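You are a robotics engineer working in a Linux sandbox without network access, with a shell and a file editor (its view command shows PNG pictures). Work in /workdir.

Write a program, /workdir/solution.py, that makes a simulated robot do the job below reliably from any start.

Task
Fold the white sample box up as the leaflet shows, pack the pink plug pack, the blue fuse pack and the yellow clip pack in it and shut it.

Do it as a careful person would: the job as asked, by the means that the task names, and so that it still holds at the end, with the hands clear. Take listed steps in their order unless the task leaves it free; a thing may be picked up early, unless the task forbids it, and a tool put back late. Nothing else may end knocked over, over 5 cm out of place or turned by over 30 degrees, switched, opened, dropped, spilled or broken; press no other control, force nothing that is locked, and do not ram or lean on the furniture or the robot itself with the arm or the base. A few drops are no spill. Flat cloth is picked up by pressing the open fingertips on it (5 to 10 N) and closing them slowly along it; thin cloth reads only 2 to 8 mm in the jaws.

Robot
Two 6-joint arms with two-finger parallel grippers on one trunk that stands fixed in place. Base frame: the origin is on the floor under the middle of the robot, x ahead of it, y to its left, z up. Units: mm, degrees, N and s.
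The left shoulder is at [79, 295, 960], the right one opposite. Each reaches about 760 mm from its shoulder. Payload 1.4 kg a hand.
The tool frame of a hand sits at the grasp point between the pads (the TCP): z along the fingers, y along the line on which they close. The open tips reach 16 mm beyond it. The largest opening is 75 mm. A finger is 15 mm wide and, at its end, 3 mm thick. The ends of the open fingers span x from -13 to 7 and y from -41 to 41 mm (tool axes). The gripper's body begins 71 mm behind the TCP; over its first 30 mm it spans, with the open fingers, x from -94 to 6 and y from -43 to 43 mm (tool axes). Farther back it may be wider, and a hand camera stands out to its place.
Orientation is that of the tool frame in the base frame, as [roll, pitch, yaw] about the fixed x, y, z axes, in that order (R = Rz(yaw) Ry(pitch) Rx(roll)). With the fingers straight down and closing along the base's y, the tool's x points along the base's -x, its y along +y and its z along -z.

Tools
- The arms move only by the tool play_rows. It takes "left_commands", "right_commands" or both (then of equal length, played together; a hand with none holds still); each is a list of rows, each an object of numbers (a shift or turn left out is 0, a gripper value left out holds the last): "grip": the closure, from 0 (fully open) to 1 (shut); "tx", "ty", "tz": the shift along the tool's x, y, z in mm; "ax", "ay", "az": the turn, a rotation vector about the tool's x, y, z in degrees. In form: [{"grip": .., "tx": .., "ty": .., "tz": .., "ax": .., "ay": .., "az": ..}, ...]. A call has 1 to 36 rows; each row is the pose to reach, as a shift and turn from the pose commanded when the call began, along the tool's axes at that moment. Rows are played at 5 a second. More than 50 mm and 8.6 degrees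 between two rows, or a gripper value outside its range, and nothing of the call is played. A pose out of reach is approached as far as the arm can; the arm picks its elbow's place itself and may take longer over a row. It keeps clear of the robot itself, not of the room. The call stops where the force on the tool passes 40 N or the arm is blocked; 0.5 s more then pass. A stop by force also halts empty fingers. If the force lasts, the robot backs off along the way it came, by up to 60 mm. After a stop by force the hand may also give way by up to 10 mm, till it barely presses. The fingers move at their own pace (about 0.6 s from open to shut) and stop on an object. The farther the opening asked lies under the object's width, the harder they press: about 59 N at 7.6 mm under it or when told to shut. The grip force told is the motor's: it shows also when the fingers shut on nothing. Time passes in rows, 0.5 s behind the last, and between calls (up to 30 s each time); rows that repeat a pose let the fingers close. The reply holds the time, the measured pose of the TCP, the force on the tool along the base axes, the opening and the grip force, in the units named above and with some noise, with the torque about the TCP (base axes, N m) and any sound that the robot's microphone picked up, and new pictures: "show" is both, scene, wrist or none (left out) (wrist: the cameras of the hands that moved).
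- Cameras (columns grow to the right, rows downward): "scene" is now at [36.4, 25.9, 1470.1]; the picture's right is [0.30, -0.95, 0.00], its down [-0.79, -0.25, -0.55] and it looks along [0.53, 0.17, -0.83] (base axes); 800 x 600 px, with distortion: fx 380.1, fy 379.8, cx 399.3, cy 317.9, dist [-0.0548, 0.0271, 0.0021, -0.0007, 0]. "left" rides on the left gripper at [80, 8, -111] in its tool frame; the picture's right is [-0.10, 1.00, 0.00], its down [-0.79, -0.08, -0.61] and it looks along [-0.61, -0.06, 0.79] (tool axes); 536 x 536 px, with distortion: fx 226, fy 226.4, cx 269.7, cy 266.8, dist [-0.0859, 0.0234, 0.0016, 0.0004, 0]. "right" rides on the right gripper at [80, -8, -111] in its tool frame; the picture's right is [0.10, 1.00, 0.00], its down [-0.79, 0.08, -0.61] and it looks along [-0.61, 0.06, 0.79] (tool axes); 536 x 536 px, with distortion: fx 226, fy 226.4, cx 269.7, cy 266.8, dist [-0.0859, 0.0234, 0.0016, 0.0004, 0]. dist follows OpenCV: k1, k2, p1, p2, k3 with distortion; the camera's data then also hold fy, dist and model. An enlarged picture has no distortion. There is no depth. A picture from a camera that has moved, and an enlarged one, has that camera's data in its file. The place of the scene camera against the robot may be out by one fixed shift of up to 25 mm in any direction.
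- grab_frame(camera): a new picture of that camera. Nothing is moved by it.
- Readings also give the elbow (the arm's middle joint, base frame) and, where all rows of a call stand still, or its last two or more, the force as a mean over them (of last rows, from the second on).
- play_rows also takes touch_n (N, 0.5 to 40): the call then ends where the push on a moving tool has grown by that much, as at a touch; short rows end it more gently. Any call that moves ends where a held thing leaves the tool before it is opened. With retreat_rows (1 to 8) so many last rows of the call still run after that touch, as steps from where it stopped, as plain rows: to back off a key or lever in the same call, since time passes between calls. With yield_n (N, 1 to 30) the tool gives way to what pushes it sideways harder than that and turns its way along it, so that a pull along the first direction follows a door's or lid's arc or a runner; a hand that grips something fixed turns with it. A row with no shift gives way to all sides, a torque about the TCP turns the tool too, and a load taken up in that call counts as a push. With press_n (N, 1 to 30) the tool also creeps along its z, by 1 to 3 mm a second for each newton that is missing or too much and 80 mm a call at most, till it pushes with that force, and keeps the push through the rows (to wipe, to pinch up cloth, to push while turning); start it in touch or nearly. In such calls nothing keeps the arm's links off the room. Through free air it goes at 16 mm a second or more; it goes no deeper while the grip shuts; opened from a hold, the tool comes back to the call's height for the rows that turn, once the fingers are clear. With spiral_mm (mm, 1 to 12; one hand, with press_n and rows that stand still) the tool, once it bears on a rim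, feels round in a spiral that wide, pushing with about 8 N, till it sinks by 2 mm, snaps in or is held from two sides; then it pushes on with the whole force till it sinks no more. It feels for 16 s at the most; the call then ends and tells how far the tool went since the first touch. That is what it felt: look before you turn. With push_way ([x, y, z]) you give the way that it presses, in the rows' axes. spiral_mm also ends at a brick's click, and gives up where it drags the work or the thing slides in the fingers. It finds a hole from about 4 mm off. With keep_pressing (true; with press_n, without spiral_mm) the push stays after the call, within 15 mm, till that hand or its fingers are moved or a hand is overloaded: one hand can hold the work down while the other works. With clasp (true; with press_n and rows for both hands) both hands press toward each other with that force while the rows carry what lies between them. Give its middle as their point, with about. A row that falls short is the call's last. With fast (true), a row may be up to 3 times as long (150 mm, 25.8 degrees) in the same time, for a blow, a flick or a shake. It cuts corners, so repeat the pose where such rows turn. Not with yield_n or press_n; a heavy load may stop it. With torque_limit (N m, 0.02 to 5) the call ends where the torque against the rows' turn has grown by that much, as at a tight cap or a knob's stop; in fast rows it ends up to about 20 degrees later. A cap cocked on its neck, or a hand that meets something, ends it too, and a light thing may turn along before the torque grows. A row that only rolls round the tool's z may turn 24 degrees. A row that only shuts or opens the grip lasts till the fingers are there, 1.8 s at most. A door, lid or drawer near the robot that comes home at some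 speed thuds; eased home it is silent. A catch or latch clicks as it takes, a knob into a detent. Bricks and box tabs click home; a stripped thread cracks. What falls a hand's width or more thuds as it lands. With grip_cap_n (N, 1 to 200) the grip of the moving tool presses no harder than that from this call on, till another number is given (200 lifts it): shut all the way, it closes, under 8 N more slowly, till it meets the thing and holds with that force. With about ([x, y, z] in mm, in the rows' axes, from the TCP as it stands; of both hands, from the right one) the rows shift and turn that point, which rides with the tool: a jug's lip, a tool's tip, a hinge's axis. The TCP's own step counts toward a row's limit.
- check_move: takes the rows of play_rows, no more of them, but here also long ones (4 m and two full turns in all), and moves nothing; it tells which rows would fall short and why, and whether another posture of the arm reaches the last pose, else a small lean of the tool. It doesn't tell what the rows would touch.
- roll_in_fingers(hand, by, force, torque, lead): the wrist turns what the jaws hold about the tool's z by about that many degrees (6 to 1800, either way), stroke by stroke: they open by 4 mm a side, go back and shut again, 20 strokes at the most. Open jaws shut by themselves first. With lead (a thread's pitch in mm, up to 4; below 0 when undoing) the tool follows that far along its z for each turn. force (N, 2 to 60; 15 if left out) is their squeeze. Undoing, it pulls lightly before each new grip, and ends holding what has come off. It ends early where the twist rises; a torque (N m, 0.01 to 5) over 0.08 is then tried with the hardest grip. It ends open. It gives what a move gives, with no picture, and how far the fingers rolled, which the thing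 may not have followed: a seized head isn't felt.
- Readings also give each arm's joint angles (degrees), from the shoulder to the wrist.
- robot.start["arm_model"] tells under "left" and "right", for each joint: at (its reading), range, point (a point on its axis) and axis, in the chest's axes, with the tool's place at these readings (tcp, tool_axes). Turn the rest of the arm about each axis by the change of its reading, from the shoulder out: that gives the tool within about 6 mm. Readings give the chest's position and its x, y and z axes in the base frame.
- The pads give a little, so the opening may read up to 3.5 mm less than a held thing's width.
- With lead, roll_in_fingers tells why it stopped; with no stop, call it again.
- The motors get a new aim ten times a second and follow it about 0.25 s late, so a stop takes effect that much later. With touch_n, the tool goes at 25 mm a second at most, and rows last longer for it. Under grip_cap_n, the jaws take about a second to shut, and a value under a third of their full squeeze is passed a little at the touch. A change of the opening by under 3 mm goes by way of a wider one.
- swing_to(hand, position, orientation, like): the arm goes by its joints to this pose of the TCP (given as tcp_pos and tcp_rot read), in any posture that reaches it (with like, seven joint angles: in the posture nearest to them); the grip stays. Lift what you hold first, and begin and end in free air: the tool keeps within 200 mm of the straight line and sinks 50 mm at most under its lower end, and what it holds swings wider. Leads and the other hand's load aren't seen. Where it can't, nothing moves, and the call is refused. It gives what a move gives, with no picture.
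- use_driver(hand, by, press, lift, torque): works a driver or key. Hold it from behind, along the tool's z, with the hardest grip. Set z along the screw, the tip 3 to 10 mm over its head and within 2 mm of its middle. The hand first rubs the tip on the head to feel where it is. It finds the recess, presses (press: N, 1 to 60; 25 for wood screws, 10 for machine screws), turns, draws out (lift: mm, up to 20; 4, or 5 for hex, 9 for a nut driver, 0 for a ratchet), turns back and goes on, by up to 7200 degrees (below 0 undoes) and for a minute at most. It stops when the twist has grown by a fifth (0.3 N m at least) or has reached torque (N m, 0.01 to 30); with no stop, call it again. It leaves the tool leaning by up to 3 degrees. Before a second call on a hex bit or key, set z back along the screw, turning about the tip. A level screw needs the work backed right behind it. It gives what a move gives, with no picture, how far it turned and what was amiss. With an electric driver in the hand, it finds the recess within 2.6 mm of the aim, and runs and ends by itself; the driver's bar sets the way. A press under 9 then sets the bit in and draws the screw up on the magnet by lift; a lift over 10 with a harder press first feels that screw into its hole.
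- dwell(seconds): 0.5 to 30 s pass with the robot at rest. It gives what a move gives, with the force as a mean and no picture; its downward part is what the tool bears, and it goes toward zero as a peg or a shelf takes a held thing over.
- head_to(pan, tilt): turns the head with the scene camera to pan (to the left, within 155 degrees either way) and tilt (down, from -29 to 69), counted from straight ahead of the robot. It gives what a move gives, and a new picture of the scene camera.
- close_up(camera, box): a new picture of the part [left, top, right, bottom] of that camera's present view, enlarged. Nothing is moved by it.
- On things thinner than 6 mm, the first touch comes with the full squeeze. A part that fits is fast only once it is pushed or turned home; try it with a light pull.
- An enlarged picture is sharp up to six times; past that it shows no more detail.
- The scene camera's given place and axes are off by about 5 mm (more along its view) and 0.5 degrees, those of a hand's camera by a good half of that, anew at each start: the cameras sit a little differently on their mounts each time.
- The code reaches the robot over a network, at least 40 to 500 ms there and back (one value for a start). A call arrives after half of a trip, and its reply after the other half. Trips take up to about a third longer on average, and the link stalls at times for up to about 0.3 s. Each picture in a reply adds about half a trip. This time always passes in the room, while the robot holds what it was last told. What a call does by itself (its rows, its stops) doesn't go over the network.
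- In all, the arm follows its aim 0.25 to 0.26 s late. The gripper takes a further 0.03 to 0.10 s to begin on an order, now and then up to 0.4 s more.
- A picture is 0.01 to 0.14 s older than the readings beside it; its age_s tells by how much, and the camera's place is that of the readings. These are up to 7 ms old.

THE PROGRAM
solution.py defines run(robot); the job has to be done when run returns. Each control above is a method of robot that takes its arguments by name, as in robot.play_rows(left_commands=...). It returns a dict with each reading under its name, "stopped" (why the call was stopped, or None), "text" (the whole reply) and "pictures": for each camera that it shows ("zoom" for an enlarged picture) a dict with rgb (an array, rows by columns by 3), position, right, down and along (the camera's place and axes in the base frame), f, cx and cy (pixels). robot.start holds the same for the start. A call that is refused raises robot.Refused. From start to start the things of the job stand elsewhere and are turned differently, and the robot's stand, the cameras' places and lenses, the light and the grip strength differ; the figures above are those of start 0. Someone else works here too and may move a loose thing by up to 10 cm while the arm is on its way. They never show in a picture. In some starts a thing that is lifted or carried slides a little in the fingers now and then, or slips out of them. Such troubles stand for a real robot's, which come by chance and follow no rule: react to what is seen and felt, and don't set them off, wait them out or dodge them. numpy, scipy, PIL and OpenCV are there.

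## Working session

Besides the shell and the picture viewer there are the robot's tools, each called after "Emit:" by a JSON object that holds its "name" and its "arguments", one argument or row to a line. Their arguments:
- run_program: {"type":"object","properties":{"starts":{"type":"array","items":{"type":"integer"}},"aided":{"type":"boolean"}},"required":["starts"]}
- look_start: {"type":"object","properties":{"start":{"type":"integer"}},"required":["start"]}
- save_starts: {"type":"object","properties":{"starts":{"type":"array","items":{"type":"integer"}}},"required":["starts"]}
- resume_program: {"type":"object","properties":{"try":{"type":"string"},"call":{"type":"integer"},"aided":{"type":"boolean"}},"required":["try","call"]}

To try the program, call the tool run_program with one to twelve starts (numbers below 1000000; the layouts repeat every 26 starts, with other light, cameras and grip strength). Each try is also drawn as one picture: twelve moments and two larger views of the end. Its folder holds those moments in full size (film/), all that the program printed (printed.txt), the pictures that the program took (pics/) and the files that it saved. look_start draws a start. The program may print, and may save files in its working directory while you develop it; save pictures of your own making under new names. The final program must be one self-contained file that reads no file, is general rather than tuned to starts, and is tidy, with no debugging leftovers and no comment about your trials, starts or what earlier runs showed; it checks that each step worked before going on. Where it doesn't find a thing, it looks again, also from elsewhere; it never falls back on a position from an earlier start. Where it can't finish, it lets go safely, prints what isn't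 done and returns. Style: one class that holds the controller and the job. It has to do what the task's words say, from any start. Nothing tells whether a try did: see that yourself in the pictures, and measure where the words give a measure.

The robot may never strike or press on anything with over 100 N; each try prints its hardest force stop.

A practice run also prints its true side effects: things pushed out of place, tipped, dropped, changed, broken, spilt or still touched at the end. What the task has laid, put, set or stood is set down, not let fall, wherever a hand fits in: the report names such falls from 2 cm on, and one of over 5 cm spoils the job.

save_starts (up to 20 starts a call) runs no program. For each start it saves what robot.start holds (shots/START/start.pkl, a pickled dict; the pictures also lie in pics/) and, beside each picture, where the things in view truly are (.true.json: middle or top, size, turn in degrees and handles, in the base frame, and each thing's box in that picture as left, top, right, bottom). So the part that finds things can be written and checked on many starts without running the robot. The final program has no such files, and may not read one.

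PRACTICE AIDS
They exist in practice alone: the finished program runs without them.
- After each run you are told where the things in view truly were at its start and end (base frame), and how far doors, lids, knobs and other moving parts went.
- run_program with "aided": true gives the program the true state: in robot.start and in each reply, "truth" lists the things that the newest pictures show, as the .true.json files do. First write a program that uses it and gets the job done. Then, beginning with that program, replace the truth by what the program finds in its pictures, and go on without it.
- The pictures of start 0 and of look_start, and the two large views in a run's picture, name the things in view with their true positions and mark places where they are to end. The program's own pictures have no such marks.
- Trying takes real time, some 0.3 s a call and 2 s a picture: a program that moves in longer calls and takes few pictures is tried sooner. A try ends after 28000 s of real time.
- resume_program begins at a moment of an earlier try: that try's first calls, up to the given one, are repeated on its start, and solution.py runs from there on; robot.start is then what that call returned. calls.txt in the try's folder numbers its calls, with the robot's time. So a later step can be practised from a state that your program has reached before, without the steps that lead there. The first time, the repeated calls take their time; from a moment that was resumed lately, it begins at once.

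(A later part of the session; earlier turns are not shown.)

```bash
cd /workdir && cat src/35_shift.py src/40_fold.py src/45_ears.py src/50_front.py
```

```text
    # ---------------------------------------------------------------- bringing the box within reach

    def ground_room(self, points):
        """How much room a fingertip has at points of the box frame: beside the packs, and where the table surely is."""
        on_table = 2 * (12 - outside(self.ground, apply(self.box, points)))
        return np.minimum(np.where(points[..., 2] > 0, np.inf, on_table), self.pack_gap(points) - 9)

    def step_room(self, step, shifts):
        """How much room the hands would have for a step after each of some shifts of the box."""
        if step in PINCHES:
            width, places = PINCHES[step]
            rows = [(-2, FULL_OPENING, 0, PINCH_PUSH, PINCH_PULL, 0), (26, 30, 0, PINCH_PUSH, PINCH_PULL, 0)]
            return np.max([self.pinch_room((hand, shifts @ self.crease_frame(step, along), flip, tilt), 70 - width, rows)[1].min(-1)
                           for hand, along, flip, tilt in product(HANDS, places[-2:], (1, -1), TILTS)], 0)
        strokes, spots = STRADDLES[step]
        rooms = [np.max([self.straddle_room((hand, shifts @ self.crease_frame(panel), flip, tilt), rows) - 0.2 * abs(tilt)
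                         for tilt in range(-32, 33, 8)], 0) for (hand, panel, flip), rows in strokes]
        return np.min(rooms + [self.ground_room(moved_by(shifts, spots)).min(-1)], 0)

    def free_room(self, shifts):
        """How much room the box itself would have, after each of some shifts and halfway there.

        It may hang over the table's edge toward the robot, but go no farther away than things were seen to lie.
        """
        shifts = np.stack([shifts, from_step(to_step(shifts) / 2)])
        edges = moved_by(shifts, self.box_points()[::2])
        within = 6 - outside(np.vstack([self.ground, self.ground - (300, 0, 0)]), apply(self.box, edges))
        before_trunk = apply(self.table @ self.box, edges)[..., 0] - TRUNK_FRONT
        borne = -25 - outside(self.ground, apply(self.box, moved_by(shifts, [(0, -30, 0), (0, 75, 0)])))
        return np.minimum(np.min([within, before_trunk, self.pack_gap(edges) - 4], (0, 1, 3)), borne.min((0, 2)))

    def best_shift(self, steps):
        """The least shift of the box that makes room for a step and, if it can, for those that follow."""
        x, y, yaw = (a.ravel() for a in np.meshgrid(np.arange(-90, 91, 10), np.arange(-120, 76, 15), np.arange(-48, 49, 6)))
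        shifts, cost = pose(np.c_[x, y, 0 * x], turn("z", yaw)), 0.04 * np.hypot(x, y) + 0.1 * abs(yaw)
        free = self.free_room(shifts) >= min(0, self.free_room(pose()[None])[0])
        first, *later = (self.step_room(step, shifts[free]) for step in steps)
        merit = np.minimum(first, 10) + 3 * np.minimum(first, 5) + 0.4 * sum(np.clip(room, -10, 8) for room in later)
        return shifts[free][(merit - cost[free]).argmax()]

    def take_side(self, side, shift):
        """Grip a side from above, so that the hand can go through a shift; the hand and its pose."""
        wall, sign, plans = self.panel_pose(side), np.sign(PANELS[side][1][0]), []
        for hand, y, flip, tilt in product(HANDS, (0, 20, -20), (1, -1), TILTS):
            grasp = placed(apply(wall, (101 * sign, y, CARD / 2)), turn("y", sign * (90 - self.angle[side]))
                           @ turn("x", tilt) @ turn("z", 90 * flip) @ DOWN, (0, 0, 8))
            ends = np.array([grasp @ pose([0, 0, -35]), grasp, shift @ grasp])
            room = min(self.reach_room(hand, ends).min(), self.world_gap(self.bulk(hand, ends, 30)).min(), 20)
            plans.append((room - 0.2 * abs(tilt) - 0.1 * abs(y) + 3 * (hand == "left"), hand, grasp))
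        _, hand, grasp = max(plans, key=lambda p: p[0])
        self.approach(hand, grasp @ pose([0, 0, -35]), 34)
        self.push(hand, [grasp], 10.0)
        self.push(hand, [], opening=0, rest=4, grip_cap_n=30)
        return hand, grasp

    def slide_box(self, shift):
        """Take the box by its near side and slide it over the table."""
        if apart(shift, pose()) > 1:
            hand, grasp = self.take_side("near side", shift)
            self.push(hand, [pose([0, 0, 2]) @ shift @ grasp], 6.0, rest=1)
            self.box = self.box @ shift
            self.settle(hand, 4)
            self.push(hand, [grasp] * 4 + [grasp @ pose([0, 0, -50])], 15.0, 34)

    def make_room(self, *steps):
        """Slide the box, if need be, to where the hands have room for the first of some steps."""
        self.repeat(lambda: self.slide_box(self.best_shift(steps)), ["near side"],
                    lambda: self.step_room(steps[0], pose()[None])[0] > 0, 3, None)

    # ---------------------------------------------------------------- folding a panel with one hand

    @staticmethod
    def crease_frame(panel, along=0.0):
        """A frame on the table under a panel's crease, with x toward its free edge."""
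        _, point, axis, _ = PANELS[panel]
        return pose([*point, 0], turn("z", np.degrees(np.arctan2(axis[0], -axis[1])))) @ pose([0, along, 0])

    def pinch_poses(self, way, inset, rows, most=MOST_GIVE):
        """Poses and aims of a hand whose inner fingertip stands on the card, inset from a crease.

        A row holds the inward roll, the opening, the tip's height over the card, the push down, the pull inward
        and the share of the push that the outer fingertip bears.
        """
        hand, crease, flip, tilt = way
        roll, opening, height, down, inward, share = np.array(rows, float).T
        upright, zero = turn("x", tilt) @ turn("z", 90 * flip) @ DOWN, 0 * roll
        inner = np.c_[zero + np.clip(-40 * upright[2, 0], -6, 7), flip * opening / 2, zero + TIP]
        lift = CARD + height + 2 * np.sin(np.radians(np.maximum(roll, 0)))
        tools = crease[..., None, :, :] @ placed(np.c_[zero - inset, zero, lift], turn("y", -roll) @ upright, inner)
        forces = np.c_[-inward, zero, -down] @ inv(crease[..., :3, :3])
        return tools, self.pushing(hand, tools, forces, inner - np.outer(share * flip * opening, [0, 1, 0]), most)

    def pinch_room(self, way, inset, rows):
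        """The poses of a pinch, and how much room the arm has at each."""
        tools, aims = self.pinch_poses(way, inset, rows, PASSING_GIVE)
        outer_tip = self.ground_room(moved_by(way[1], [(FULL_OPENING - inset + 2, 0, 0)]))
        return tools, np.minimum(np.minimum(self.reach_room(way[0], tools) - 3, self.reach_room(way[0], aims)), outer_tip)

    def pinch_strength(self, way, inset):
        """The share of a pinch's usual forces that the soft arm can bring up."""
        tools, aims = self.pinch_poses(way, inset, [(0, FULL_OPENING, 0, PINCH_PUSH, PINCH_PULL, 0)], np.inf)
        return min(1.0, 0.85 * PASSING_GIVE / norm((aims - tools)[0, :3, 3]))

    @staticmethod
    def pinched_angle(width, inset, roll, opening):
        """How far a panel is bent when the outer finger bears on it."""
        beyond = opening - inset * np.cos(np.radians(roll)) - CARD / 2
        if beyond > 0:
            return roll + np.degrees(np.arccos(min(beyond / width, 1)))
        return roll + 90 + np.degrees(np.arctan2(-beyond, inset * np.sin(np.radians(roll)) + CARD))

    def plan_pinch(self, panel, inset, openings):
        """How far a pinch can roll, and the hand, place, way round and tilt that suit it best."""
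        rolls, ears_count = np.arange(-2, 31, 4), panel != "rim" and self.angle["far back ear"] > 45
        others = [n for n in self.raised() if (ears_count if "ear" in n else not self.rides_on(n, [panel]))]
        rows = [(r, openings[int(r > 10)], 0, PINCH_PUSH, PINCH_PULL, 0) for r in rolls]
        best = (-np.inf, 0, None)
        for tilt, hand, (rank, along), flip in product(TILTS, HANDS, enumerate(PINCHES[panel][1]), (1, -1)):
            way = hand, self.crease_frame(panel, along), flip, tilt
            heading = (inv(self.box @ way[1]) @ self.where(hand))[1, 0]
            bonus = 3 * (hand == "left") - flip * heading - 0.7 * rank - 0.25 * abs(tilt - 22 * flip * (panel == "rim"))
            if 35 + bonus <= best[0]:
                continue
            tools, room = self.pinch_room(way, inset, rows)
            if room[0] > 0:
                bulk = self.bulk(hand, tools, openings[1])
                room = np.min([room, self.world_gap(bulk) - 3] + [self.card_gap(bulk, [n]) - 3 for n in others], 0)
            top = rolls[np.cumprod(room > 0) > 0].max(initial=-99)
            score = min(top, 30) + min(room[0], 20) / 4 + bonus + 20 * (self.pinch_strength(way, inset) - 1)
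            if score > best[0]:
                best = (score, top, way)
        return best[1:]

    def pinch(self, panel, goal, seconds):
        """Stand one fingertip beside a crease, take the panel's edge with the other, and roll and close the hand."""
        width, bent = PINCHES[panel][0], max(self.bent(panel), 0)
        rise = np.sin(np.radians(bent))
        edge = width * np.cos(np.radians(bent)) + CARD / 2 * rise
        inset = min(FULL_OPENING - 5 - edge, 35 if panel == "rim" else width + 6)
        span, wide, push = inset + edge, FULL_OPENING, np.interp(bent, (20, 50), (PINCH_PUSH, 17))
        top, way = self.plan_pinch(panel, inset, (span, span - 10 - 40 * rise))
        if top < 14:
            raise Astray("the box's %s is out of reach" % panel)

        def opening_for(roll, angle):
            return max((w for w in range(4, 66) if self.pinched_angle(width, inset, roll, w) >= angle), default=4)

        def aims_for(rows, most=MOST_GIVE):
            return list(self.pinch_poses(way, inset, rows, most)[1])

        hand, shut = way[0], opening_for(top, goal)
        above, *landing = self.pinch_poses(way, inset - 4.5, [(-2.3, wide, z, 0, 0, 0) for z in (12 + width * rise, 4, 0, -4, -9)])[0]
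        self.approach(hand, above, wide)
        self.push(hand, landing + aims_for([(-2.3, wide, 0, 0.8 * push, 2, 0.35)]), 12.0)

        # The front's end has two creases; the hand rolls back and forth so that the lower one takes the bend.
        stages = [(top, 72)] * 3 + [(20, 76), (13, 82), (6, 90), (6, 97), (12, 130), (18, 140), (24, goal)]
        stages = [(min(roll, top), opening_for(min(roll, top), angle)) for roll, angle in stages * (panel == "rim")]
        first = stages[0][1] if stages else shut
        rolls, pull = np.linspace(3, top, 2 + int(top / 8)), np.interp(bent, (15, 30), (PINCH_PULL, 0.6 * PINCH_PULL))
        rows = [(-2.3, span, 0, push, pull * t, 0.45 - 0.3 * t) for t in (0.4, 0.6, 0.7, 0.8, 0.9, 1)]
        rows += [(r, max(span - r * (0.3 + 0.8 * rise), first), 0, push, np.interp(r, (10, 25), (pull, 4)), -0.1) for r in rolls]
        aims = aims_for(rows, np.r_[[MOST_GIVE] * 5, np.interp([0, *rolls], (10, 25), (PASSING_GIVE, 125))][:, None])
        openings = [first] * len(aims) + [max(w, shut) for _, w in stages]
        aims += aims_for([(r, w, 0, push, 3, 0) for r, w in stages + [(top, shut + 8)] * 6])
        grip = PINCH_GRIP * self.pinch_strength(way, inset)
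        release = aims_for([(top, w, 0, down, 0, 0) for w, down in (((shut + wide) / 2, 16), (wide, 14), (wide, 12), (wide, 8), (wide, 0))])
        if stages or bent > 35:
            aims += aims_for([(top, shut, 0, 14, 3, 0)], 70)
            self.push(hand, aims, 40.0, openings + [shut] * (len(aims) - len(openings)), grip_cap_n=grip)
            self.reading = self.robot.dwell(seconds=seconds)
            self.push(hand, release, 40.0, wide)
        else:
            aims += aims[-1:] * (MOST_ROWS - len(self.rows_for(hand, aims + release, 40.0, 0)[0]))
            self.push(hand, aims + release, 40.0, [shut] * len(aims) + [wide] * len(release), grip_cap_n=grip)
        self.push(hand, aims_for([(top - 8, wide, 15, 0, 0, 0), (0, wide, 65, 0, 0, 0)]))

    def bent(self, panel):
        return self.angle[panel] + (panel == "rim") * self.angle["inner"]

    def bend(self, panel, goal, seconds, enough, *later):
        """Bend a panel toward one angle, for some seconds, till it springs back no farther than to another."""
        def act():
            if panel != "near side":
                self.make_room(panel, *later)
            self.pinch(panel, goal, seconds)

        self.repeat(act, [panel], lambda: self.bent(panel) >= enough, 6, "the box's %s would not fold up" % panel)

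    # ---------------------------------------------------------------- the ears

    def against(self, panel, angles, rotations, point, opening=0.0):
        """Poses in which the fingers touch a panel's outer face with their tip by a point of it, and where they touch."""
        frame, balls = self.panel_pose(panel, angles), self.finger_balls(opening)
        local = placed([*point, 0], frame[:3, :3].T @ rotations, (0, 0, TIP))
        centres = moved_by(local, balls[:, :3])
        depths = centres[..., 2] + balls[:, 3] - 3 * np.maximum(outside(PANELS[panel][3], centres) - 2, 0)
        local[..., 2, 3] -= depths.max(-1)
        return frame @ local, np.take_along_axis(centres, depths.argmax(-1)[..., None, None], -2)[..., 0, :2]

    def ear_strokes(self, ear):
        """The ways in which either hand can sweep an ear inward, best first.

        The fingers have to bear low on the ear, or the side tips inward and the ear jams on the floor.
        """
        side, (x, y), _, _ = PANELS[ear]
        stages = [{ear: -14}, {ear: 0}] + [{ear: a, side: self.angle[side] + 7 * np.cos(np.radians(a))}
                                           for a in np.linspace(15, EAR_SWEEP, 8)]
        way, lean, spin = (a.ravel() for a in np.meshgrid(np.arange(0, 360, 20), np.arange(8, 57, 8), np.arange(0, 360, 20)))
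        rotations = turn("z", way) @ turn("y", lean) @ turn("z", spin) @ DOWN
        tools, touches = (np.stack(a, 1) for a in zip(*[
            self.against(ear, s, rotations, (np.sign(x) * np.interp(s[ear], (60, 120), (83, 86)), y + 34 * np.sign(y)))
            for s in stages]))
        tipping = ((abs(touches[:, 2:5, 0]) - 71.5) / abs(touches[:, 2:5, 1] - y)).max(1)
        forces = [self.panel_pose(ear, s)[:3, 2] * 1.7 * (s[ear] > 0) for s in stages]
        strokes = []
        for hand in HANDS:
            aims = self.pushing(hand, tools, forces)
            room = np.minimum(self.reach_room(hand, tools) - 3, self.reach_room(hand, aims)).min(1)
            for k in np.flatnonzero((room > 5) & (tipping < 0.5)):
                bulk = self.bulk(hand, tools[k, ::3], 0)
                gaps = [self.card_gap(bulk, [n]) + 10 for n in self.raised() if n != ear]
                least = min(room[k], 20, np.min(gaps + [self.world_gap(bulk)]), (bulk[0][..., 2] - bulk[1]).min() * 2.5)
                cost = 0.1 * lean[k] + 6 * ((hand == "left") != (y > 0)) + 30 * tipping[k]
                strokes.append((least - cost, hand, tools[k], aims[k], np.zeros(len(stages))))
        return sorted(strokes, key=lambda s: -s[0]), stages[3::2]

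    def sweep_ear(self, ear):
        """Sweep an ear far into the box, so that it stays across the box's end."""
        end, (strokes, stages) = np.sign(PANELS[ear][1][1]), self.ear_strokes(ear)
        hand, tools, aims, _ = self.hold_for(strokes, [(0, -end * y) for y in (40, 85, 130)], 12, stages)
        self.travel(hand, pose([0, 0, 45]) @ tools[0], 0)
        self.move(hand, aims, 12.0)
        self.reading = self.robot.dwell(seconds=8)
        self.move(hand, [*tools[:-7:-1], pose([0, 0, 60]) @ tools[-6]], 15.0)

    def fold_ear(self, ear):
        self.repeat(lambda: self.sweep_ear(ear), [PANELS[ear][0], ear], lambda: self.angle[ear] >= 76, 4,
                    "the box's %s would not fold in" % ear)

    def right_side(self, side):
        """Press a side upright that has sagged while its ears were folded."""
        self.repeat(lambda: self.pinch(side, 99, 1), [side], lambda: self.angle[side] >= 75, 2, None)

    # ---------------------------------------------------------------- working across a crease

    def straddling(self, way, rows):
        """Poses and aims of a hand that closes across a crease.

        A row holds the place of the inner fingertip (outward, up), the inward roll, the opening, and the push
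        (inward, down).
        """
        hand, crease, flip, tilt = way
        out, up, roll, opening, inward, down = np.array([row[:6] for row in rows], float).T
        upright, zero = turn("x", tilt) @ turn("z", 90 * flip) @ DOWN, 0 * roll
        inner = np.c_[zero + np.clip(-40 * upright[2, 0], -6, 7), flip * opening / 2, zero + TIP]
        tools = crease[..., None, :, :] @ placed(np.c_[out, zero, up], turn("y", -roll) @ upright, inner)
        return tools, self.pushing(hand, tools, np.c_[-inward, zero, -down] @ inv(crease[..., :3, :3]), inner)

    def straddle_room(self, way, rows):
        tools, aims = self.straddling(way, rows)
        return np.minimum(self.reach_room(way[0], tools) - 3, self.reach_room(way[0], aims)).min(-1)

    def straddle_way(self, stroke):
        """The hand, crease and way round of a stroke, with the tilt that suits it best."""
        (hand, panel, flip), rows = stroke

        def merit(way):
            bulk = self.bulk(hand, self.straddling(way, rows)[0], 30)
            return min(self.straddle_room(way, rows), self.world_gap(bulk).min() + 10, 15) - 0.25 * abs(way[3] - 8 * flip)

        return max(((hand, self.crease_frame(panel), flip, tilt) for tilt in range(-32, 33, 4)), key=merit)

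    def follow(self, way, rows, **options):
        """Go through rows under light loads, and make up for what the soft arm falls short by.

        Each row also tells how near the hand has to come, and how many seconds it stays.
        """
        hand, extra = way[0], np.zeros(3)
        for tool, aim, (_, _, _, opening, _, down, near, stay) in zip(*self.straddling(way, rows), rows):
            extra = extra * (near < LOOSELY or down > 0)
            for _ in range(4):
                if not self.move(hand, [pose(extra) @ aim], 12.0, opening, int(5 * stay), **options):
                    if "left the tool" in self.reading["stopped"]:
                        continue
                    raise Astray("the %s hand was stopped" % hand)
                miss = apply(tool, (0, 0, TIP)) - self.tip(hand)
                extra = np.clip(extra + np.clip(0.6 * miss, -5, 5), -16, 16)
                if norm(miss) < near:
                    break

    # ---------------------------------------------------------------- the front wall

    def roll_front(self):
        """Lift the front wall by its bent end, and roll that over the ears and down into the box."""
        way = self.straddle_way(STRADDLES["front"][0][0])
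        out, _, up = apply(inv(way[1]) @ self.panel_pose("inner"), (0, -128, CARD / 2))
        rows = [(out - 13, up + 40, -10, 44, 0, 0, LOOSELY, 0), (out - 20, up + 3, -10, 44, 0, 0, 4, 0), (out - 2, up, -10, 0, 0, 0, LOOSELY, 1)]
        rows = (rows + LIFT_FRONT) * (self.angle["front"] < 22) + ROLL_OVER
        tools, aims = self.straddling(way, rows)
        self.hold_for([(0, way[0], tools, aims, [row[3] for row in rows])], [(0, 15), (0, 25), (0, 35)], 16, [{}])
        self.travel(way[0], tools[0], rows[0][3])
        self.angle.update({"front": 90, "rim": 75, "inner": 105})
        self.follow(way, rows[1:], grip_cap_n=28)

    def press_rim(self):
        """Press the rolled front wall down, so that its tabs click into their slots."""
        way = self.straddle_way(STRADDLES["front"][0][0])
        self.approach(way[0], self.straddling(way, PRESS_RIM)[0][0], 0)
        self.follow(way, PRESS_RIM)
```

```bash
cd /workdir && cat src/90_dev.py; W=170 ./lg runs/071_start7 | tail -n +20 | head -90
```

```text
import pickle, base64, time
np.set_printoptions(precision=1,suppress=True,linewidth=200)
TN={'':'floor','front wall':'front','wall top':'rim','inner wall':'inner','back wall':'back','lid':'lid','lid flap':'flap'}
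for a,b in (('left','near'),('right','far')):
    TN.update({a+' side':b+' side',a+' front ear':b+' front ear',a+' back ear':b+' back ear',a+' lid wing':b+' wing'})
def short(n): return ''.join(w[0] for w in n.split()).upper() if ' ' in n else n
class Spy:
    def __init__(s,r,n=0): s.r=r; s.n=n; s.start=r.start; s.Refused=r.Refused; s.truth={}; s.fresh={}; s.log=open('log.txt','w'); s.calls=[]
    def __getattr__(s,k):
        f=getattr(s.r,k)
        def g(**kw):
            s.n+=1
            r=f(**kw)
            for t in r.get('truth') or []:
                n=t['name']
                if n.startswith('white sample box') and n[17:] in TN: n=TN[n[17:]]
                s.truth[n]=t
            if r.get('truth'): s.fresh={TN.get(t['name'][17:]):t for t in r['truth'] if t['name'].startswith('white sample box')}
            odd=[l for l in r['text'].split('\n') if not l.startswith(('left_','right_','clock','chest','head')) and 'joints allow' not in l and 'stops so far' not in l and 'an f, cx' not in l]
            print(s.n,k,r.get('clock'),[ (np.array(r[h+'_wrist_force']).tolist(),r[h+'_gripper_width']) for h in HANDS if h+'_wrist_force' in r],odd,r.get('stopped') or '',file=s.log,flush=True)
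            for c,p in (r.get('pictures') or {}).items(): p['call']=s.n
            return r
        return g
class Dev(BoxJob):
    def __init__(s,robot,state=None):
        if state:
            s.unsure=set(); s.__dict__.update(pickle.loads(base64.b64decode(state))); s.robot=Spy(robot,s.ncall); s.reading=s.saved_reading
            if 'sag' not in s.__dict__:
                s.sag={'left':np.zeros(6),'right':np.array([0,1,-.1,-.38,.1,.16])}; s.aimed={}; s.lead={}
                for h in HANDS: s.commanded(h,s.command[h])
            s.scene['rgb']=np.zeros((600,800,3),np.uint8)
        else: super().__init__(Spy(robot))
    def state(s):
        d={k:v for k,v in s.__dict__.items() if k not in('robot','reading','verbose','check','shown') and not callable(v)}
        d['saved_reading']={k:v for k,v in s.reading.items() if k not in('pictures','truth')}; d['ncall']=s.robot.n
        d['scene']={k:v for k,v in s.scene.items() if k!='rgb'}
        return d
    def save(s,tag=''):
        s.reading=s.robot.dwell(seconds=0.5)
        s.keep(); s.say('saved',s.robot.n,tag)
    def move(s,*a,**k):
        r=super().move(*a,**k); s.keep()
        if s.verbose: s.trace(a[0])
        return r
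    def say(s,*a): print('#',*a,file=s.robot.log,flush=True)
    def tr(s):
        f=s.robot.fresh
        o=' '.join(f"{short(n)}={t['now']:.1f}" for n,t in f.items() if n and 'now' in t and abs(t['now'])>1.5)
        if 'floor' in f: t=f['floor']; o+=f" | box {t['centre']} {t['yaw']} tilt {t.get('tilt')}"
        return o
    def st(s,tag,h,pt=(0,0,16),cam=None):
        if cam: s.robot.grab_frame(camera=cam)
        B=inv(s.box)
        s.say(s.robot.n,tag,h,'aim',apply(B@s.aim(h),pt),'at',apply(B@s.where(h),pt),'F',s.force(h),'gap %.0f/%.0f'%tuple(s.gap(*[s.bulk(k,B@f(k),s.opening[k]) for k in HANDS]) for f in (s.where,s.aim)),s.tr() if cam else '')
    verbose=False; holder=None
    def trace(s,h):
        if DRY: return
        s.robot.grab_frame(camera=h); f=s.robot.fresh
        s.say(s.robot.n,h[0],'tip',s.tip(h),'F',s.force(h).round(),'w%.0f'%s.reading[h+'_gripper_width'],' '.join(f"{short(n)}={f[n]['now']:.0f}" for n in s.shown if n in f))
    shown=['front','rim','inner','near front ear','far front ear','near side','far side']
    def true_box(s):
        f=s.robot.fresh; ang={**s.angle,**{n:t['now'] for n,t in f.items() if n and 'now' in t}}
        names=[n for n in f if n and 'centre' in f[n] and 'wing' not in n and n!='inner']
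        if len(names)<3: return None
        mid=lambda n:(np.min(PANELS[n][3],0)+np.max(PANELS[n][3],0))/2
        a=np.array([apply(s.panel_pose(n,ang),[*mid(n),1.5]) for n in names])[:,:2]; b=np.array([f[n]['centre'] for n in names])[:,:2]
        za=(a-a.mean(0))@[1,1j]; zb=(b-b.mean(0))@[1,1j]; yaw=np.degrees(np.angle((zb*za.conj()).sum())); R=turn('z',yaw)
        return pose([*(b.mean(0)-R[:2,:2]@a.mean(0)),750],R)
    check=True; t0=time.time(); c0=time.process_time()
    def keep(s):
        with open('states.pkl','ab') as f: pickle.dump((s.robot.n,pickle.dumps(s.state())),f)
    def read_box(s,view,panels):
        if DRY:
            for n in panels: s.angle[n]=min(90,s.angle[n]+(45 if 'ear' not in n else 90))
            return True
        pickle.dump(dict(pic=view[0],cam=view[1],panels=panels,state=s.state(),truth=s.seen_truth),open(f'look_{s.robot.n:03d}.pkl','wb'))
        ok=super().read_box(view,panels); s.score=s.agreement(view,1.5,s.box_edges(view,1.5)).mean(); return ok
    seen_truth={}; score=0
    def look(s,*panels):
        s.seen_truth={}
        if s.check and not DRY and panels and s.robot.start.get('truth') is not None or s.check==2:
            for h in HANDS:
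                if norm(s.command[h][:3,3]-PARKED[h][:3,3])>30 and h!=s.holder: s.robot.grab_frame(camera=h); s.seen_truth={n:t['now'] for n,t in s.robot.fresh.items() if n and 'now' in t}
        super().look(*panels); T=s.seen_truth
        s.say(s.robot.n,'LOOK t%.0f/%.0f/%.0f'%(s.reading['clock'],time.time()-s.t0,time.process_time()-s.c0),'%.2f'%s.score,to_step(s.box)[[0,1,5]],' '.join(f'{short(n)}={a:.0f}'+(f'/{T[n]:.0f}' if n in T else '') for n,a in s.angle.items() if n in panels or abs(a-T.get(n,a))>4)); s.keep()
    def fit_box(s,view,reach,names=PANELS):
        if DRY: return pose(),1
        r=super().fit_box(view,reach,names)
        if view[0].get('on hand'): s.say(s.robot.n,'  glance %.2f'%r[1],to_step(r[0])[[0,1,5]])
        return r
    def fit_arm(s,h):
        r=super().fit_arm(h); n=len(s.sightings[h])
        if n>4: s.say(s.robot.n,'  cal',h,n,h in s.tip_rays,s.joint_error[h],'res',r[:6*n].reshape(-1,6).std(0),'sag',s.sag[h])
        return r
    def slide_box(s,shift): s.say('  slide',to_step(shift)[[0,1,5]]); super().slide_box(shift)
    def plan_pinch(s,*a):
        top,way=super().plan_pinch(*a); s.say('  pinch',a[0],top,way[0],way[1][:2,3],way[2:]); return top,way
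    def snap(s,tag,c=(0,40,0),r=170):
        p,_=s.enlarge(apply(s.box,np.array(c)+np.array([[r*.7,0,0],[-r*.7,0,0],[0,r,0],[0,-r,0]])))
        cv2.imwrite(f'snap_{s.robot.n:03d}_{tag}.jpg',p['rgb'][...,::-1])
def tool(p,yaw=0,lx=0,ly=0,pt=(0,0,16)):
    R=Rotation.from_rotvec([-ly,lx,0],degrees=True).as_matrix()@turn('z',yaw)@DOWN
    return pose(np.array(p)-R@pt,R)
def at(p,R,pt): return pose(np.array(p)-R@pt,R)
def watch(j,h,p,tag,r=50):
    v=j.lens[h]; cam=j.where(h)@j.mount[h]@from_step(j.mount_error[h])
    u=np.clip(j.project(v,cam,apply(j.box,p)),r,535-r)
    z=j.robot.close_up(camera=h,box=[int(a) for a in (*(u-r),*(u+r))])['pictures']['zoom']
    cv2.imwrite(f'w_{j.robot.n:03d}_{tag}.jpg',z['rgb'][::-1,::-1,::-1])
def lens(j):
    j.lens={h:{k:v for k,v in j.robot.grab_frame(camera=h)['pictures'][h].items() if k!='rgb'} for h in HANDS}
DRY=False
#   pinch far side 30 left [71.5 22. ] (1, -15)
# 74   glance 0.68 [ 1.  -1.7 -0.2]
# 80 LOOK t221/321/23 0.87 [ 2.9 -1.8 -0.2] FS=2/0
#   pinch far side 30 left [ 71.5 -22. ] (1, -30)
# 87   glance 0.69 [ 0.3 -2.5 -0.3]
# 93 LOOK t254/404/26 0.87 [ 2.6 -2.4 -0.2] FS=2/0
#   pinch far side 30 left [71.5 45. ] (1, -15)
# 100   glance 0.62 [ 5.7 -3.  -1.3]
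# 103 LOOK t274/443/27 0.86 [ 8.3 -4.8 -1.7] 
# 104 LOOK t274/447/29 0.86 [ 8.3 -4.8 -1.7] FS=2
#   slide [-10.   0.   0.]
# 108   glance 0.76 [-0.3  1.2 -0.3]
# 115 LOOK t303/502/36 0.85 [-0.4 -1.3 -1.5] NS=77/78
#   pinch far side 30 right [71.5  0. ] (1, 30)
# 122   glance 0.69 [13.   0.8  2.2]
# 124 LOOK t320/539/37 0.86 [5.5 5.2 0.5] 
# 125 LOOK t320/545/39 0.86 [5.5 5.2 0.5] FS=3
#   slide [-10.   0.   0.]
# 129   glance 0.76 [-1.   0.  -0.4]
# 136 LOOK t347/601/45 0.85 [-1.2  8.2  0.9] NS=76/77
#   pinch far side 30 left [71.5 22. ] (1, -15)
# 143   glance 0.80 [ 2.4 -1.3 -0.6]
# 149 LOOK t379/656/48 0.86 [-1.2  7.9  0.9] FS=2/0
#   pinch far side 30 left [71.5 22. ] (1, -15)
# 156   glance 0.77 [-0.2  0.5 -0.8]
# 162 LOOK t412/725/51 0.86 [-1.2  7.7  1. ] FS=5/4
```

```bash
cd /workdir && for s in 7 0 5; do W=170 ./lg runs/071_start$s | grep -v "  cal " | head -150; done
```

```text
runs/071_start7
# [463.4  38.5 744.6  -4.5] [('pink', [-77.0, -276.0, -90.0]), ('blue', [23.0, -331.0, 13.0]), ('yell', [46.0, -227.0, -63.0])]
# 22 LOOK t49/62/6 0.89 [-0.9  0.   0. ] 
# 39 LOOK t95/120/10 0.89 [-0.9  0.   0. ] 
#   pinch near side 30 left [-71.5   0. ] (-1, 15)
# 43   glance 0.74 [-1.2 -1.2 -0.1]
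# 49 LOOK t123/162/13 0.87 [-0.7  0.   0. ] NS=19/20
#   pinch near side 30 left [-71.5   0. ] (-1, 15)
# 51   glance 0.73 [-0.8 -1.  -0.1]
# 57 LOOK t150/202/16 0.89 [-0.4  0.   0.1] NS=63/65
#   pinch near side 30 left [-71.5   0. ] (-1, 30)
# 59   glance 0.77 [-0.3 -1.5 -0.6]
# 67 LOOK t188/261/19 0.86 [-0.4  0.   0.1] NS=78/79
#   pinch far side 30 left [71.5 22. ] (1, -15)
# 74   glance 0.68 [ 1.  -1.7 -0.2]
# 80 LOOK t221/321/23 0.87 [ 2.9 -1.8 -0.2] FS=2/0
#   pinch far side 30 left [ 71.5 -22. ] (1, -30)
# 87   glance 0.69 [ 0.3 -2.5 -0.3]
# 93 LOOK t254/404/26 0.87 [ 2.6 -2.4 -0.2] FS=2/0
#   pinch far side 30 left [71.5 45. ] (1, -15)
# 100   glance 0.62 [ 5.7 -3.  -1.3]
# 103 LOOK t274/443/27 0.86 [ 8.3 -4.8 -1.7] 
# 104 LOOK t274/447/29 0.86 [ 8.3 -4.8 -1.7] FS=2
#   slide [-10.   0.   0.]
# 108   glance 0.76 [-0.3  1.2 -0.3]
# 115 LOOK t303/502/36 0.85 [-0.4 -1.3 -1.5] NS=77/78
#   pinch far side 30 right [71.5  0. ] (1, 30)
# 122   glance 0.69 [13.   0.8  2.2]
# 124 LOOK t320/539/37 0.86 [5.5 5.2 0.5] 
# 125 LOOK t320/545/39 0.86 [5.5 5.2 0.5] FS=3
#   slide [-10.   0.   0.]
# 129   glance 0.76 [-1.   0.  -0.4]
# 136 LOOK t347/601/45 0.85 [-1.2  8.2  0.9] NS=76/77
#   pinch far side 30 left [71.5 22. ] (1, -15)
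# 143   glance 0.80 [ 2.4 -1.3 -0.6]
# 149 LOOK t379/656/48 0.86 [-1.2  7.9  0.9] FS=2/0
#   pinch far side 30 left [71.5 22. ] (1, -15)
# 156   glance 0.77 [-0.2  0.5 -0.8]
# 162 LOOK t412/725/51 0.86 [-1.2  7.7  1. ] FS=5/4
runs/071_start0
# [504.7 209.1 743.1 -24. ] [('pink', [31.0, -297.0, 73.0]), ('blue', [169.0, -238.0, -169.0]), ('yell', [139.0, -176.0, -44.0])]
# 23 LOOK t46/65/6 0.94 [-0.6 -0.6  0. ] 
# 40 LOOK t90/126/10 0.94 [-0.6 -0.6  0. ] 
#   pinch near side 26 left [-71.5   0. ] (-1, 0)
# 42   glance 0.73 [-2.1 -0.3  0.5]
44 play_rows 102.1 [([0.2, -0.9, 2.3], 56.8), ([0.0, -0.4, -0.2], 74.9)] ['stopped in row 14 (left hand): the force on the tool passed its limit at 45 N (the readings are
# 48 LOOK t109/157/13 0.92 [ 5.4 -0.3  0.1] NS=17/18
#   pinch near side 26 left [-71.5   0. ] (1, 0)
# 53   glance 0.80 [-2.3  0.1 -0.7]
55 play_rows 126.5 [([0.9, -0.7, -0.1], 50.8), ([0.4, -0.4, 0.5], 74.9)] ['stopped in row 15 (left hand): the force on the tool passed its limit at 40 N (the readings are
# 59 LOOK t134/196/16 0.93 [18.   1.9  3.9] NS=33/35
#   pinch near side 22 left [-71.5 -22. ] (-1, 0)
# 64   glance 0.61 [-1.5 -0.6 -0.2]
# 70 LOOK t161/240/19 0.93 [16.5  1.8  3.7] NS=62/64
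#   pinch near side 18 left [-71.5   0. ] (-1, 0)
# 74   glance 0.76 [-0.5  0.4 -0.2]
# 82 LOOK t200/304/22 0.83 [15.9  1.8  3.7] NS=75/76
#   slide [ -50. -105.    6.]
# 86   glance 0.62 [-0.7  0.3 -0.1]
# 93 LOOK t232/383/29 0.78 [ -25.9 -104.7   10.5] NS=74/75
#   pinch far side 30 left [71.5  0. ] (1, 0)
# 100   glance 0.83 [ 0.8 -0.3 -0.7]
# 106 LOOK t264/454/31 0.79 [ -25.  -104.3   10.6] FS=4/3
#   pinch far side 30 left [71.5  0. ] (1, 0)
# 112   glance 0.77 [ 1.1 -0.6 -0.7]
# 118 LOOK t295/511/34 0.78 [ -27.  -104.7   10.8] FS=34/19
#   pinch far side 30 left [71.5  0. ] (1, 0)
# 123   glance 0.43 [ 3.7  2.2 -0.4]
# 125 LOOK t312/548/36 0.78 [ -27.  -104.7   10.8] 
# 136 LOOK t341/618/39 0.73 [ -51.3 -106.8   10.2] FS=33/35
#   pinch far side 30 left [71.5  0. ] (-1, 0)
# 140   glance 0.63 [-1.2  1.2 -0.2]
# 146 LOOK t369/679/41 0.74 [ -51.8 -106.9   10.1] FS=68/68
#   pinch far side 30 left [71.5  0. ] (-1, 0)
# 151   glance 0.00 [0. 0. 0.]
# 153 LOOK t383/699/42 0.74 [ -51.8 -106.9   10.1] 
# 164 LOOK t420/778/45 0.73 [ -51.8 -106.9   10.1] FS=80/81
# 169   glance 0.83 [ 0.6 -3.7  0. ]
# 182 LOOK t475/869/50 0.74 [ -51.8 -106.9   10.1] FS=69/70 FBE=95/96
# 184   glance 0.84 [-0.3 -1.5 -0.1]
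# 196 LOOK t525/996/55 0.90 [ -52.1 -106.7   10.1] NS=67/68 NBE=96/97
# 200   glance 0.00 [0. 0. 0.]
# 202 LOOK t542/1028/58 0.90 [ -52.1 -106.7   10.1] 
# 216 LOOK t587/1152/61 0.87 [ -52.1 -106.7   10.2] FS=65/66 FFE=92/90
# 221   glance 0.72 [-0.7  1.5  0.2]
224 play_rows 610.4 [([2.3, -0.4, 14.4], 0.0), ([1.2, -0.7, 1.7], 0.0)] ["right hand out of reach, approached as far as the arm can: row 4 (row 4: the arm would meet the 
# 232 LOOK t635/1245/68 0.77 [ -51.4 -106.6   10.8] NS=66/76 NFE=80/15
#   pinch far side 30 left [ 71.5 -22. ] (1, 0)
# 238   glance 0.51 [-1.4 -0.3  0.5]
# 240 LOOK t654/1280/70 0.77 [ -51.4 -106.6   10.8] 
# 252 LOOK t683/1340/72 0.76 [ -51.7 -106.9   10.7] FS=81/81 NS=66/76 NFE=80/15
#   pinch near side -99 left [-71.5  22. ] (-1, 0)
# 253 LOOK t683/1349/75 0.75 [ -51.7 -106.9   10.7] NS=74
#   pinch near side -99 left [-71.5  22. ] (-1, 0)
# 254 LOOK t683/1356/77 0.75 [ -51.7 -106.9   10.7] NS=74
#   slide [20.  0.  0.]
# 256   glance 0.54 [-0.9  0.7 -0.4]
# 258 LOOK t706/1373/81 0.75 [ -51.7 -106.9   10.7] 
# 268 LOOK t729/1422/83 0.74 [ -31.3 -105.5   10.8] NS=73/74 NFE=80/15
#   pinch rim 30 left [   0.  -104.6] (1, 15)
# 272   glance 0.64 [-0.2 -0.5  0.4]
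# 280 LOOK t760/1501/86 0.74 [-33.6 -92.   10.4] rim=11/4 inner=0/10 NFE=80/15
#   pinch rim 30 left [   0.  -104.6] (1, 15)
# 285   glance 0.64 [ 0.  -0.3  0.5]
# 293 LOOK t793/1584/89 0.74 [-33.4 -93.2  10.3] rim=13/4 inner=0/12 NFE=80/15
#   pinch rim 30 left [   0.  -104.6] (1, 15)
# 299   glance 0.65 [ 0.3 -0.6  0.4]
# 307 LOOK t827/1646/92 0.60 [-34.  -86.6  10.3] rim=14/3 inner=0/16 NFE=80/16
#   pinch rim 30 left [   0.  -104.6] (1, 15)
# 311   glance 0.56 [-0.5 -0.6  0.3]
# 319 LOOK t859/1680/95 0.56 [-36.8 -64.3   9.7] rim=18/2 inner=0/22 NFE=80/16
#   pinch rim 30 left [   0.  -104.6] (1, 15)
# 323   glance 0.50 [-0.7 -0.8  0.5]
# 325 LOOK t873/1692/97 0.56 [-36.8 -64.3   9.7] 
# 335 LOOK t900/1719/99 0.56 [-40.8 -45.5  10.1] rim=20/2 inner=0/22 NFE=80/16
#   pinch rim 30 left [   0.  -104.6] (1, 15)
# 340   glance 0.51 [-0.6 -0.3  0.5]
# 342 LOOK t915/1731/101 0.56 [-40.8 -45.5  10.1] 
# 353 LOOK t943/1757/103 0.57 [-44.6 -24.4   9.8] rim=20/2 inner=0/22 NFE=80/16
runs/071_start5
# [408.3 177.1 740.   11.7] [('pink', [-92.0, -225.0, -122.0]), ('blue', [-30.0, -320.0, 166.0]), ('yell', [18.0, -258.0, -121.0])]
# 23 LOOK t65/84/6 0.92 [-0.7  0.   0. ] 
# 40 LOOK t120/152/10 0.92 [-0.7  0.   0. ] 
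#   pinch near side 30 left [-71.5   0. ] (1, 0)
# 42   glance 0.81 [-1.4  0.  -0.8]
# 48 LOOK t146/193/13 0.88 [8.6 0.3 0.1] NS=22/24
#   pinch near side 30 left [-71.5   0. ] (1, 0)
# 50   glance 0.74 [-1.  -0.3 -0.6]
# 56 LOOK t173/235/16 0.88 [20.3  1.5  0.6] NS=32/34
#   pinch near side 30 left [-71.5   0. ] (1, 0)
# 58   glance 0.74 [-0.8 -0.5 -0.7]
# 64 LOOK t201/280/19 0.83 [20.   1.3  0.6] NS=67/68
#   pinch near side 30 left [-71.5  22. ] (1, 0)
# 66   glance 0.84 [-0.6  0.  -0.3]
# 74 LOOK t239/349/22 0.83 [20.   1.3  0.5] NS=77/79
#   slide [-20. -15.   0.]
# 76   glance 0.81 [-1.   0.  -0.4]
# 83 LOOK t268/409/28 0.87 [  1.4 -12.2   0.7] NS=76/77
#   pinch far side 30 left [71.5  0. ] (-1, 0)
# 86   glance 0.91 [0.3 0.5 0. ]
# 92 LOOK t297/478/31 0.87 [  1.9 -12.4   0.7] FS=8/6
#   pinch far side 30 left [71.5  0. ] (-1, 0)
# 94   glance 0.91 [0. 0. 0.]
# 100 LOOK t325/532/34 0.89 [-18.8 -10.2  -0.8] FS=36/26
#   pinch far side 30 left [71.5  0. ] (-1, 0)
# 103   glance 0.53 [ 4.5 -3.   2.4]
# 105 LOOK t339/563/36 0.89 [-18.8 -10.2  -0.8] 
# 114 LOOK t375/656/38 0.87 [-20.   -9.9  -0.8] FS=70/71
#   pinch far side 30 left [71.5  0. ] (-1, 0)
# 116   glance 0.00 [0. 0. 0.]
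# 118 LOOK t387/675/39 0.87 [-20.   -9.9  -0.8] 
# 127 LOOK t423/752/41 0.88 [-20.2  -9.7  -0.8] FS=80/79
# 129   glance 0.71 [-3.   0.4  0.3]
# 139 LOOK t475/866/47 0.87 [-20.2  -9.7  -0.8] FS=68/67 FBE=96/97
# 144   glance 0.82 [0.3 0.3 0.2]
# 156 LOOK t535/1010/52 0.86 [-20.2  -9.7  -0.8] NS=70/71 NBE=100/100
# 160   glance 0.89 [-0.7  1.8  0.1]
# 171 LOOK t590/1138/58 0.86 [-20.2  -9.4  -0.7] FS=67/66 FFE=98/96
# 173   glance 0.62 [0.7 1.2 0.4]
# 183 LOOK t640/1242/64 0.87 [-20.2  -8.8  -0.8] NS=75/77 NFE=45/44
# 185   glance 0.66 [1.2 2.1 0.5]
# 197 LOOK t693/1362/69 0.85 [-20.5  -8.5  -1. ] NS=76/78 NFE=92/90
#   pinch far side 30 left [71.5 22. ] (-1, 0)
# 200   glance 0.85 [ 0.6  0.9 -0.4]
# 208 LOOK t722/1416/72 0.85 [-20.8  -8.5  -1. ] FS=80/80
#   pinch rim 30 left [   0.  -104.6] (1, 15)
# 210   glance 0.52 [ 2.7 -3.7 -1.4]
# 212 LOOK t736/1446/73 0.85 [-20.8  -8.5  -1. ] 
217 play_rows 753.1 [([0.3, -0.5, 2.4], 43.2), ([0.1, 0.6, 0.1], 0.0)] ['stopped in row 20 (left hand): the held thing left the tool; the commanded pose is now the measur
# 222 LOOK t762/1512/76 0.82 [-20.1  -4.   -0.7] rim=6/3 inner=0/12
#   pinch rim 30 left [   0.  -104.6] (1, 15)
# 224   glance 0.44 [ 3.5 -4.5 -2.3]
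# 226 LOOK t775/1532/77 0.82 [-20.1  -4.   -0.7] 
# 235 LOOK t806/1581/80 0.85 [-19.7   8.   -1. ] rim=13/2 inner=0/16
#   pinch rim 30 left [   0.  -104.6] (1, 15)
# 237   glance 0.80 [ 0.2 -2.3  0.1]
# 245 LOOK t838/1645/83 0.85 [-17.5  31.6  -1.2] rim=19/1 inner=0/23
#   pinch rim 30 left [   0.  -104.6] (1, 15)
# 249   glance 0.75 [ 0.5 -1.1  0.3]
# 257 LOOK t872/1682/86 0.83 [-14.3  55.6  -2.4] rim=20/1 inner=0/24
#   pinch rim 30 left [   0.  -104.6] (1, 15)
# 259   glance 0.74 [-0.3 -1.2  0.2]
# 267 LOOK t904/1711/89 0.80 [-9.9 80.9 -3.2] rim=21/1 inner=0/26
#   pinch rim 30 left [   0.  -104.6] (1, 15)
# 269   glance 0.69 [-0.3 -1.5  0.1]
# 277 LOOK t935/1740/91 0.78 [ -5.9 103.1  -4.8] rim=22/1 inner=0/27
```

```bash
cd /workdir && for s in 1 3 10; do W=150 ./lg runs/071_start$s | grep -v "  cal \|glance" | head -150; done
```

```text
runs/071_start1
# [523.9  83.3 743.8   6.3] [('pink', [-134.0, -186.0, -144.0]), ('blue', [-49.0, -221.0, -75.0]), ('yell', [34.0, -243.0, -80.0])]
# 22 LOOK t54/67/6 0.90 [-1.  0.  0.] 
# 38 LOOK t104/129/10 0.90 [-1.  0.  0.] 
#   pinch near side 30 left [-71.5   0. ] (1, 30)
42 play_rows 118.2 [([1.1, -0.9, 2.1], 49.6), ([-0.2, 0.1, -0.1], 75.0)] ['stopped in row 16 (left hand): the force on the tool passed its limit at 44
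runs/071_start3
# [487.4 109.4 742.3  19.7] [('pink', [-117.0, -236.0, -133.0]), ('blue', [-175.0, -152.0, 179.0]), ('yell', [-12.0, -231.0, -101.0])]
# 22 LOOK t58/78/6 0.89 [-0.9  0.3  0. ] 
# 39 LOOK t102/140/10 0.89 [-0.9  0.3  0. ] 
#   pinch near side 30 left [-71.5   0. ] (1, 15)
# 47 LOOK t127/179/13 0.87 [12.3  1.7  2.3] NS=16/18
#   pinch near side 30 left [-71.5   0. ] (1, 15)
# 55 LOOK t153/218/16 0.81 [16.2  2.6  2.7] NS=33/35
#   pinch near side 30 left [-71.5  22. ] (1, 15)
# 59 LOOK t165/236/18 0.81 [16.2  2.8  2.8] 
# 66 LOOK t189/277/20 0.84 [16.2  2.8  2.8] NS=56/66
#   pinch near side 30 left [-71.5  45. ] (1, 15)
# 76 LOOK t225/339/23 0.85 [16.2  2.8  2.7] NS=74/76
#   slide [-20.   0.   0.]
# 85 LOOK t250/409/29 0.85 [-1.8  4.   2.9] NS=72/74
#   pinch far side 30 left [71.5 22. ] (-1, -15)
# 93 LOOK t278/476/32 0.86 [-2.1  3.8  2.9] FS=18/16
#   pinch far side 30 left [71.5 22. ] (-1, -15)
# 101 LOOK t305/531/35 0.88 [-21.1   3.8   2.9] FS=39/32
#   pinch far side 30 left [71.5 45. ] (-1, 0)
# 111 LOOK t343/637/38 0.85 [-21.7   4.    3. ] FS=76/76
# 115 LOOK t358/669/41 0.85 [-21.7   4.    3. ] 
# 128 LOOK t407/767/44 0.75 [-21.7   4.    3. ] FS=4/68 FBE=86/96
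# 132 LOOK t426/806/47 0.75 [-21.7   4.    3. ] 
# 143 LOOK t474/871/51 0.67 [-22.1   3.7   3.2] FS=4/68 FBE=86/96 NS=59/75 NBE=41/40
# 147 LOOK t489/898/54 0.67 [-22.1   3.7   3.2] 
151 play_rows 503.9 [([0.1, -0.4, 14.2], 0.0), ([-0.9, -0.1, 1.1], 0.0)] ['right hand out of reach, approached as far as the arm can: row 22 (row 22: 
152 play_rows 505.0 [([0.4, -0.6, 14.3], 0.0), ([0.6, -0.1, 0.9], 0.0)] ['right hand out of reach, approached as far as the arm can: row 1 (row 1: the
154 play_rows 514.9 [([-0.7, -0.1, 15.7], 0.0), ([0.3, -0.2, 0.4], 0.0)] ['right hand out of reach, approached as far as the arm can: row 1 (row 1: th
# 160 LOOK t528/1017/57 0.75 [-22.1   3.7   3.2] FS=4/68 FBE=86/96 NS=74/75 NBE=39/40
# 164 LOOK t548/1048/61 0.75 [-22.3   3.7   3.2] 
# 175 LOOK t596/1186/64 0.71 [-22.9   3.6   3.1] FS=4/68 FBE=86/95 NS=60/71 NBE=89/91
# 179 LOOK t612/1205/69 0.71 [-22.9   3.6   3.1] 
# 190 LOOK t655/1329/73 0.80 [-20.4   3.5   4.1] FS=39 FFE=9/-2 FBE=86/95
# 194 LOOK t672/1356/79 0.80 [-20.4   3.7   4.1] 
205 play_rows 710.6 [([1.2, 1.0, 1.7], 0.0), ([1.2, 0.6, -1.5], 0.0)] ['stopped in row 14 (right hand): the force on the tool passed its limit at 40 N
# 212 LOOK t724/1475/83 0.76 [-20.8   4.    4. ] FS=39 FFE=9/-0 FBE=86/95
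216 play_rows 746.8 [([0.4, 0.9, 2.2], 0.0), ([0.4, 1.1, 0.4], 0.0)] ['stopped in row 28 (right hand): the force on the tool passed its limit at 40 N 
# 223 LOOK t762/1560/92 0.76 [-20.8   4.    4. ] FS=39/6 FFE=9/-0 FBE=86/95
227 play_rows 783.6 [([0.7, 0.1, 0.9], 0.0), ([-0.1, 0.1, 0.1], 0.0)] ['stopped in row 28 (right hand): the force on the tool passed its limit at 40 N
# 234 LOOK t798/1631/101 0.76 [-20.8   4.2   4. ] FS=39/7 FFE=9/-0 FBE=86/95
runs/071_start10
# [363.2 131.4 752.2  -6.7] [('pink', [3.0, -238.0, 31.0]), ('blue', [73.0, -225.0, -80.0]), ('yell', [133.0, -188.0, -85.0])]
# 22 LOOK t51/70/6 0.88 [-0.6 -0.3  0. ] 
# 39 LOOK t104/139/11 0.88 [-0.6 -0.3  0. ] 
#   pinch near side 30 left [-71.5   0. ] (-1, 0)
# 48 LOOK t130/179/14 0.87 [ 3.6  0.3 -0.1] NS=22/23
#   pinch near side 30 left [-71.5   0. ] (-1, 0)
# 56 LOOK t157/223/16 0.87 [ 3.6  0.3 -0.1] NS=68/70
#   pinch near side 30 left [-71.5   0. ] (-1, 0)
# 66 LOOK t195/282/19 0.82 [ 3.6  0.3 -0.1] NS=78/79
#   pinch far side 30 left [71.5  0. ] (-1, 0)
# 74 LOOK t220/317/22 0.85 [ 3.1  0.3 -0.1] FS=32/21
#   pinch far side 30 left [71.5  0. ] (-1, 0)
# 78 LOOK t232/344/24 0.85 [ 3.1  0.3 -0.1] 
# 85 LOOK t256/398/26 0.83 [ 2.9  0.3 -0.2] FS=64/64
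#   pinch far side 30 left [71.5  0. ] (-1, 0)
# 89 LOOK t267/425/27 0.83 [ 2.9  0.3 -0.2] 
# 98 LOOK t302/496/29 0.84 [ 2.6  0.3 -0.2] FS=80/79
# 110 LOOK t348/614/35 0.83 [ 2.6  0.3 -0.2] FS=68/68 FBE=93/94
# 127 LOOK t401/731/41 0.89 [ 2.6  0.3 -0.2] NS=70/72 NBE=99/99
# 131 LOOK t416/760/43 0.89 [ 2.6  0.3 -0.2] 
# 142 LOOK t458/850/47 0.88 [ 2.6  0.  -0.1] FS=65/65 FFE=100/98
# 148 LOOK t480/882/52 0.88 [ 2.6  0.  -0.1] 
152 play_rows 495.1 [([-0.9, 1.7, 0.9], 0.0), ([-1.1, 2.3, 13.1], 0.0)] ['left hand out of reach, approached as far as the arm can: row 14 (row 14: th
153 play_rows 496.0 [([0.7, 1.5, 0.3], 0.0), ([-0.4, 0.6, 13.4], 0.0)] ['left hand out of reach, approached as far as the arm can: row 1 (row 1: the a
154 dwell 504.8 [([0.7, 1.1, 0.2], 0.0), ([-0.4, -0.1, 13.6], 0.0)] ['the left forearm leant on something, up to 4 N'] 
155 play_rows 505.7 [([0.7, 0.5, -0.1], 0.0), ([-0.5, 0.4, 13.8], 0.0)] ['left hand out of reach, approached as far as the arm can: row 1 (row 1: the 
# 161 LOOK t519/969/56 0.88 [2.8 0.  0. ] NS=70/72 NFE=-1/-0
# 165 LOOK t539/1015/61 0.88 [2.8 0.  0. ] 
171 play_rows 556.8 [([0.6, 0.1, 0.0], 0.0), ([1.0, 2.3, 12.6], 0.0)] ['left hand out of reach, approached as far as the arm can: row 14 (row 14: the 
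172 play_rows 557.8 [([-0.1, 0.3, -0.1], 0.0), ([1.9, 2.3, 14.3], 0.0)] ['left hand out of reach, approached as far as the arm can: row 1 (row 1: the 
174 play_rows 567.5 [([0.9, 0.8, 0.0], 0.0), ([0.8, 2.5, 14.4], 0.0)] ['left hand out of reach, approached as far as the arm can: row 1 (row 1: the ar
# 180 LOOK t581/1121/65 0.88 [ 2.6 -0.3  0. ] NS=70/72 NFE=-1/-0
# 187 LOOK t604/1178/70 0.88 [ 2.6 -0.3  0. ] 
195 play_rows 623.4 [([1.0, 0.6, 0.8], 0.0), ([0.2, 2.2, 13.5], 0.0)] ['left hand out of reach, approached as far as the arm can: row 14 (row 14: the 
196 play_rows 624.3 [([0.3, 0.1, 0.4], 0.0), ([-0.6, 1.1, 13.4], 0.0)] ['left hand out of reach, approached as far as the arm can: row 1 (row 1: the a
198 play_rows 634.0 [([0.5, 0.0, 1.0], 0.0), ([0.4, 1.1, 13.9], 0.0)] ['left hand out of reach, approached as far as the arm can: row 1 (row 1: the ar
# 204 LOOK t648/1261/73 0.88 [ 2.6 -0.3  0. ] NS=70/72 NFE=-1/-0
# 208 LOOK t667/1309/78 0.88 [ 2.6 -0.3  0. ] 
213 play_rows 683.5 [([0.2, 0.0, -0.5], 0.0), ([1.2, 2.5, 13.1], 0.0)] ['left hand out of reach, approached as far as the arm can: row 14 (row 14: the
214 play_rows 684.5 [([-0.1, 1.4, 0.8], 0.0), ([0.5, 3.3, 14.4], 0.0)] ['left hand out of reach, approached as far as the arm can: row 1 (row 1: the a
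216 play_rows 694.1 [([0.0, 0.5, 0.5], 0.0), ([1.2, 2.1, 14.2], 0.0)] ['left hand out of reach, approached as far as the arm can: row 1 (row 1: the ar
# 222 LOOK t708/1372/82 0.88 [ 2.6 -0.5  0. ] NS=70/72 NFE=-1/-0
```

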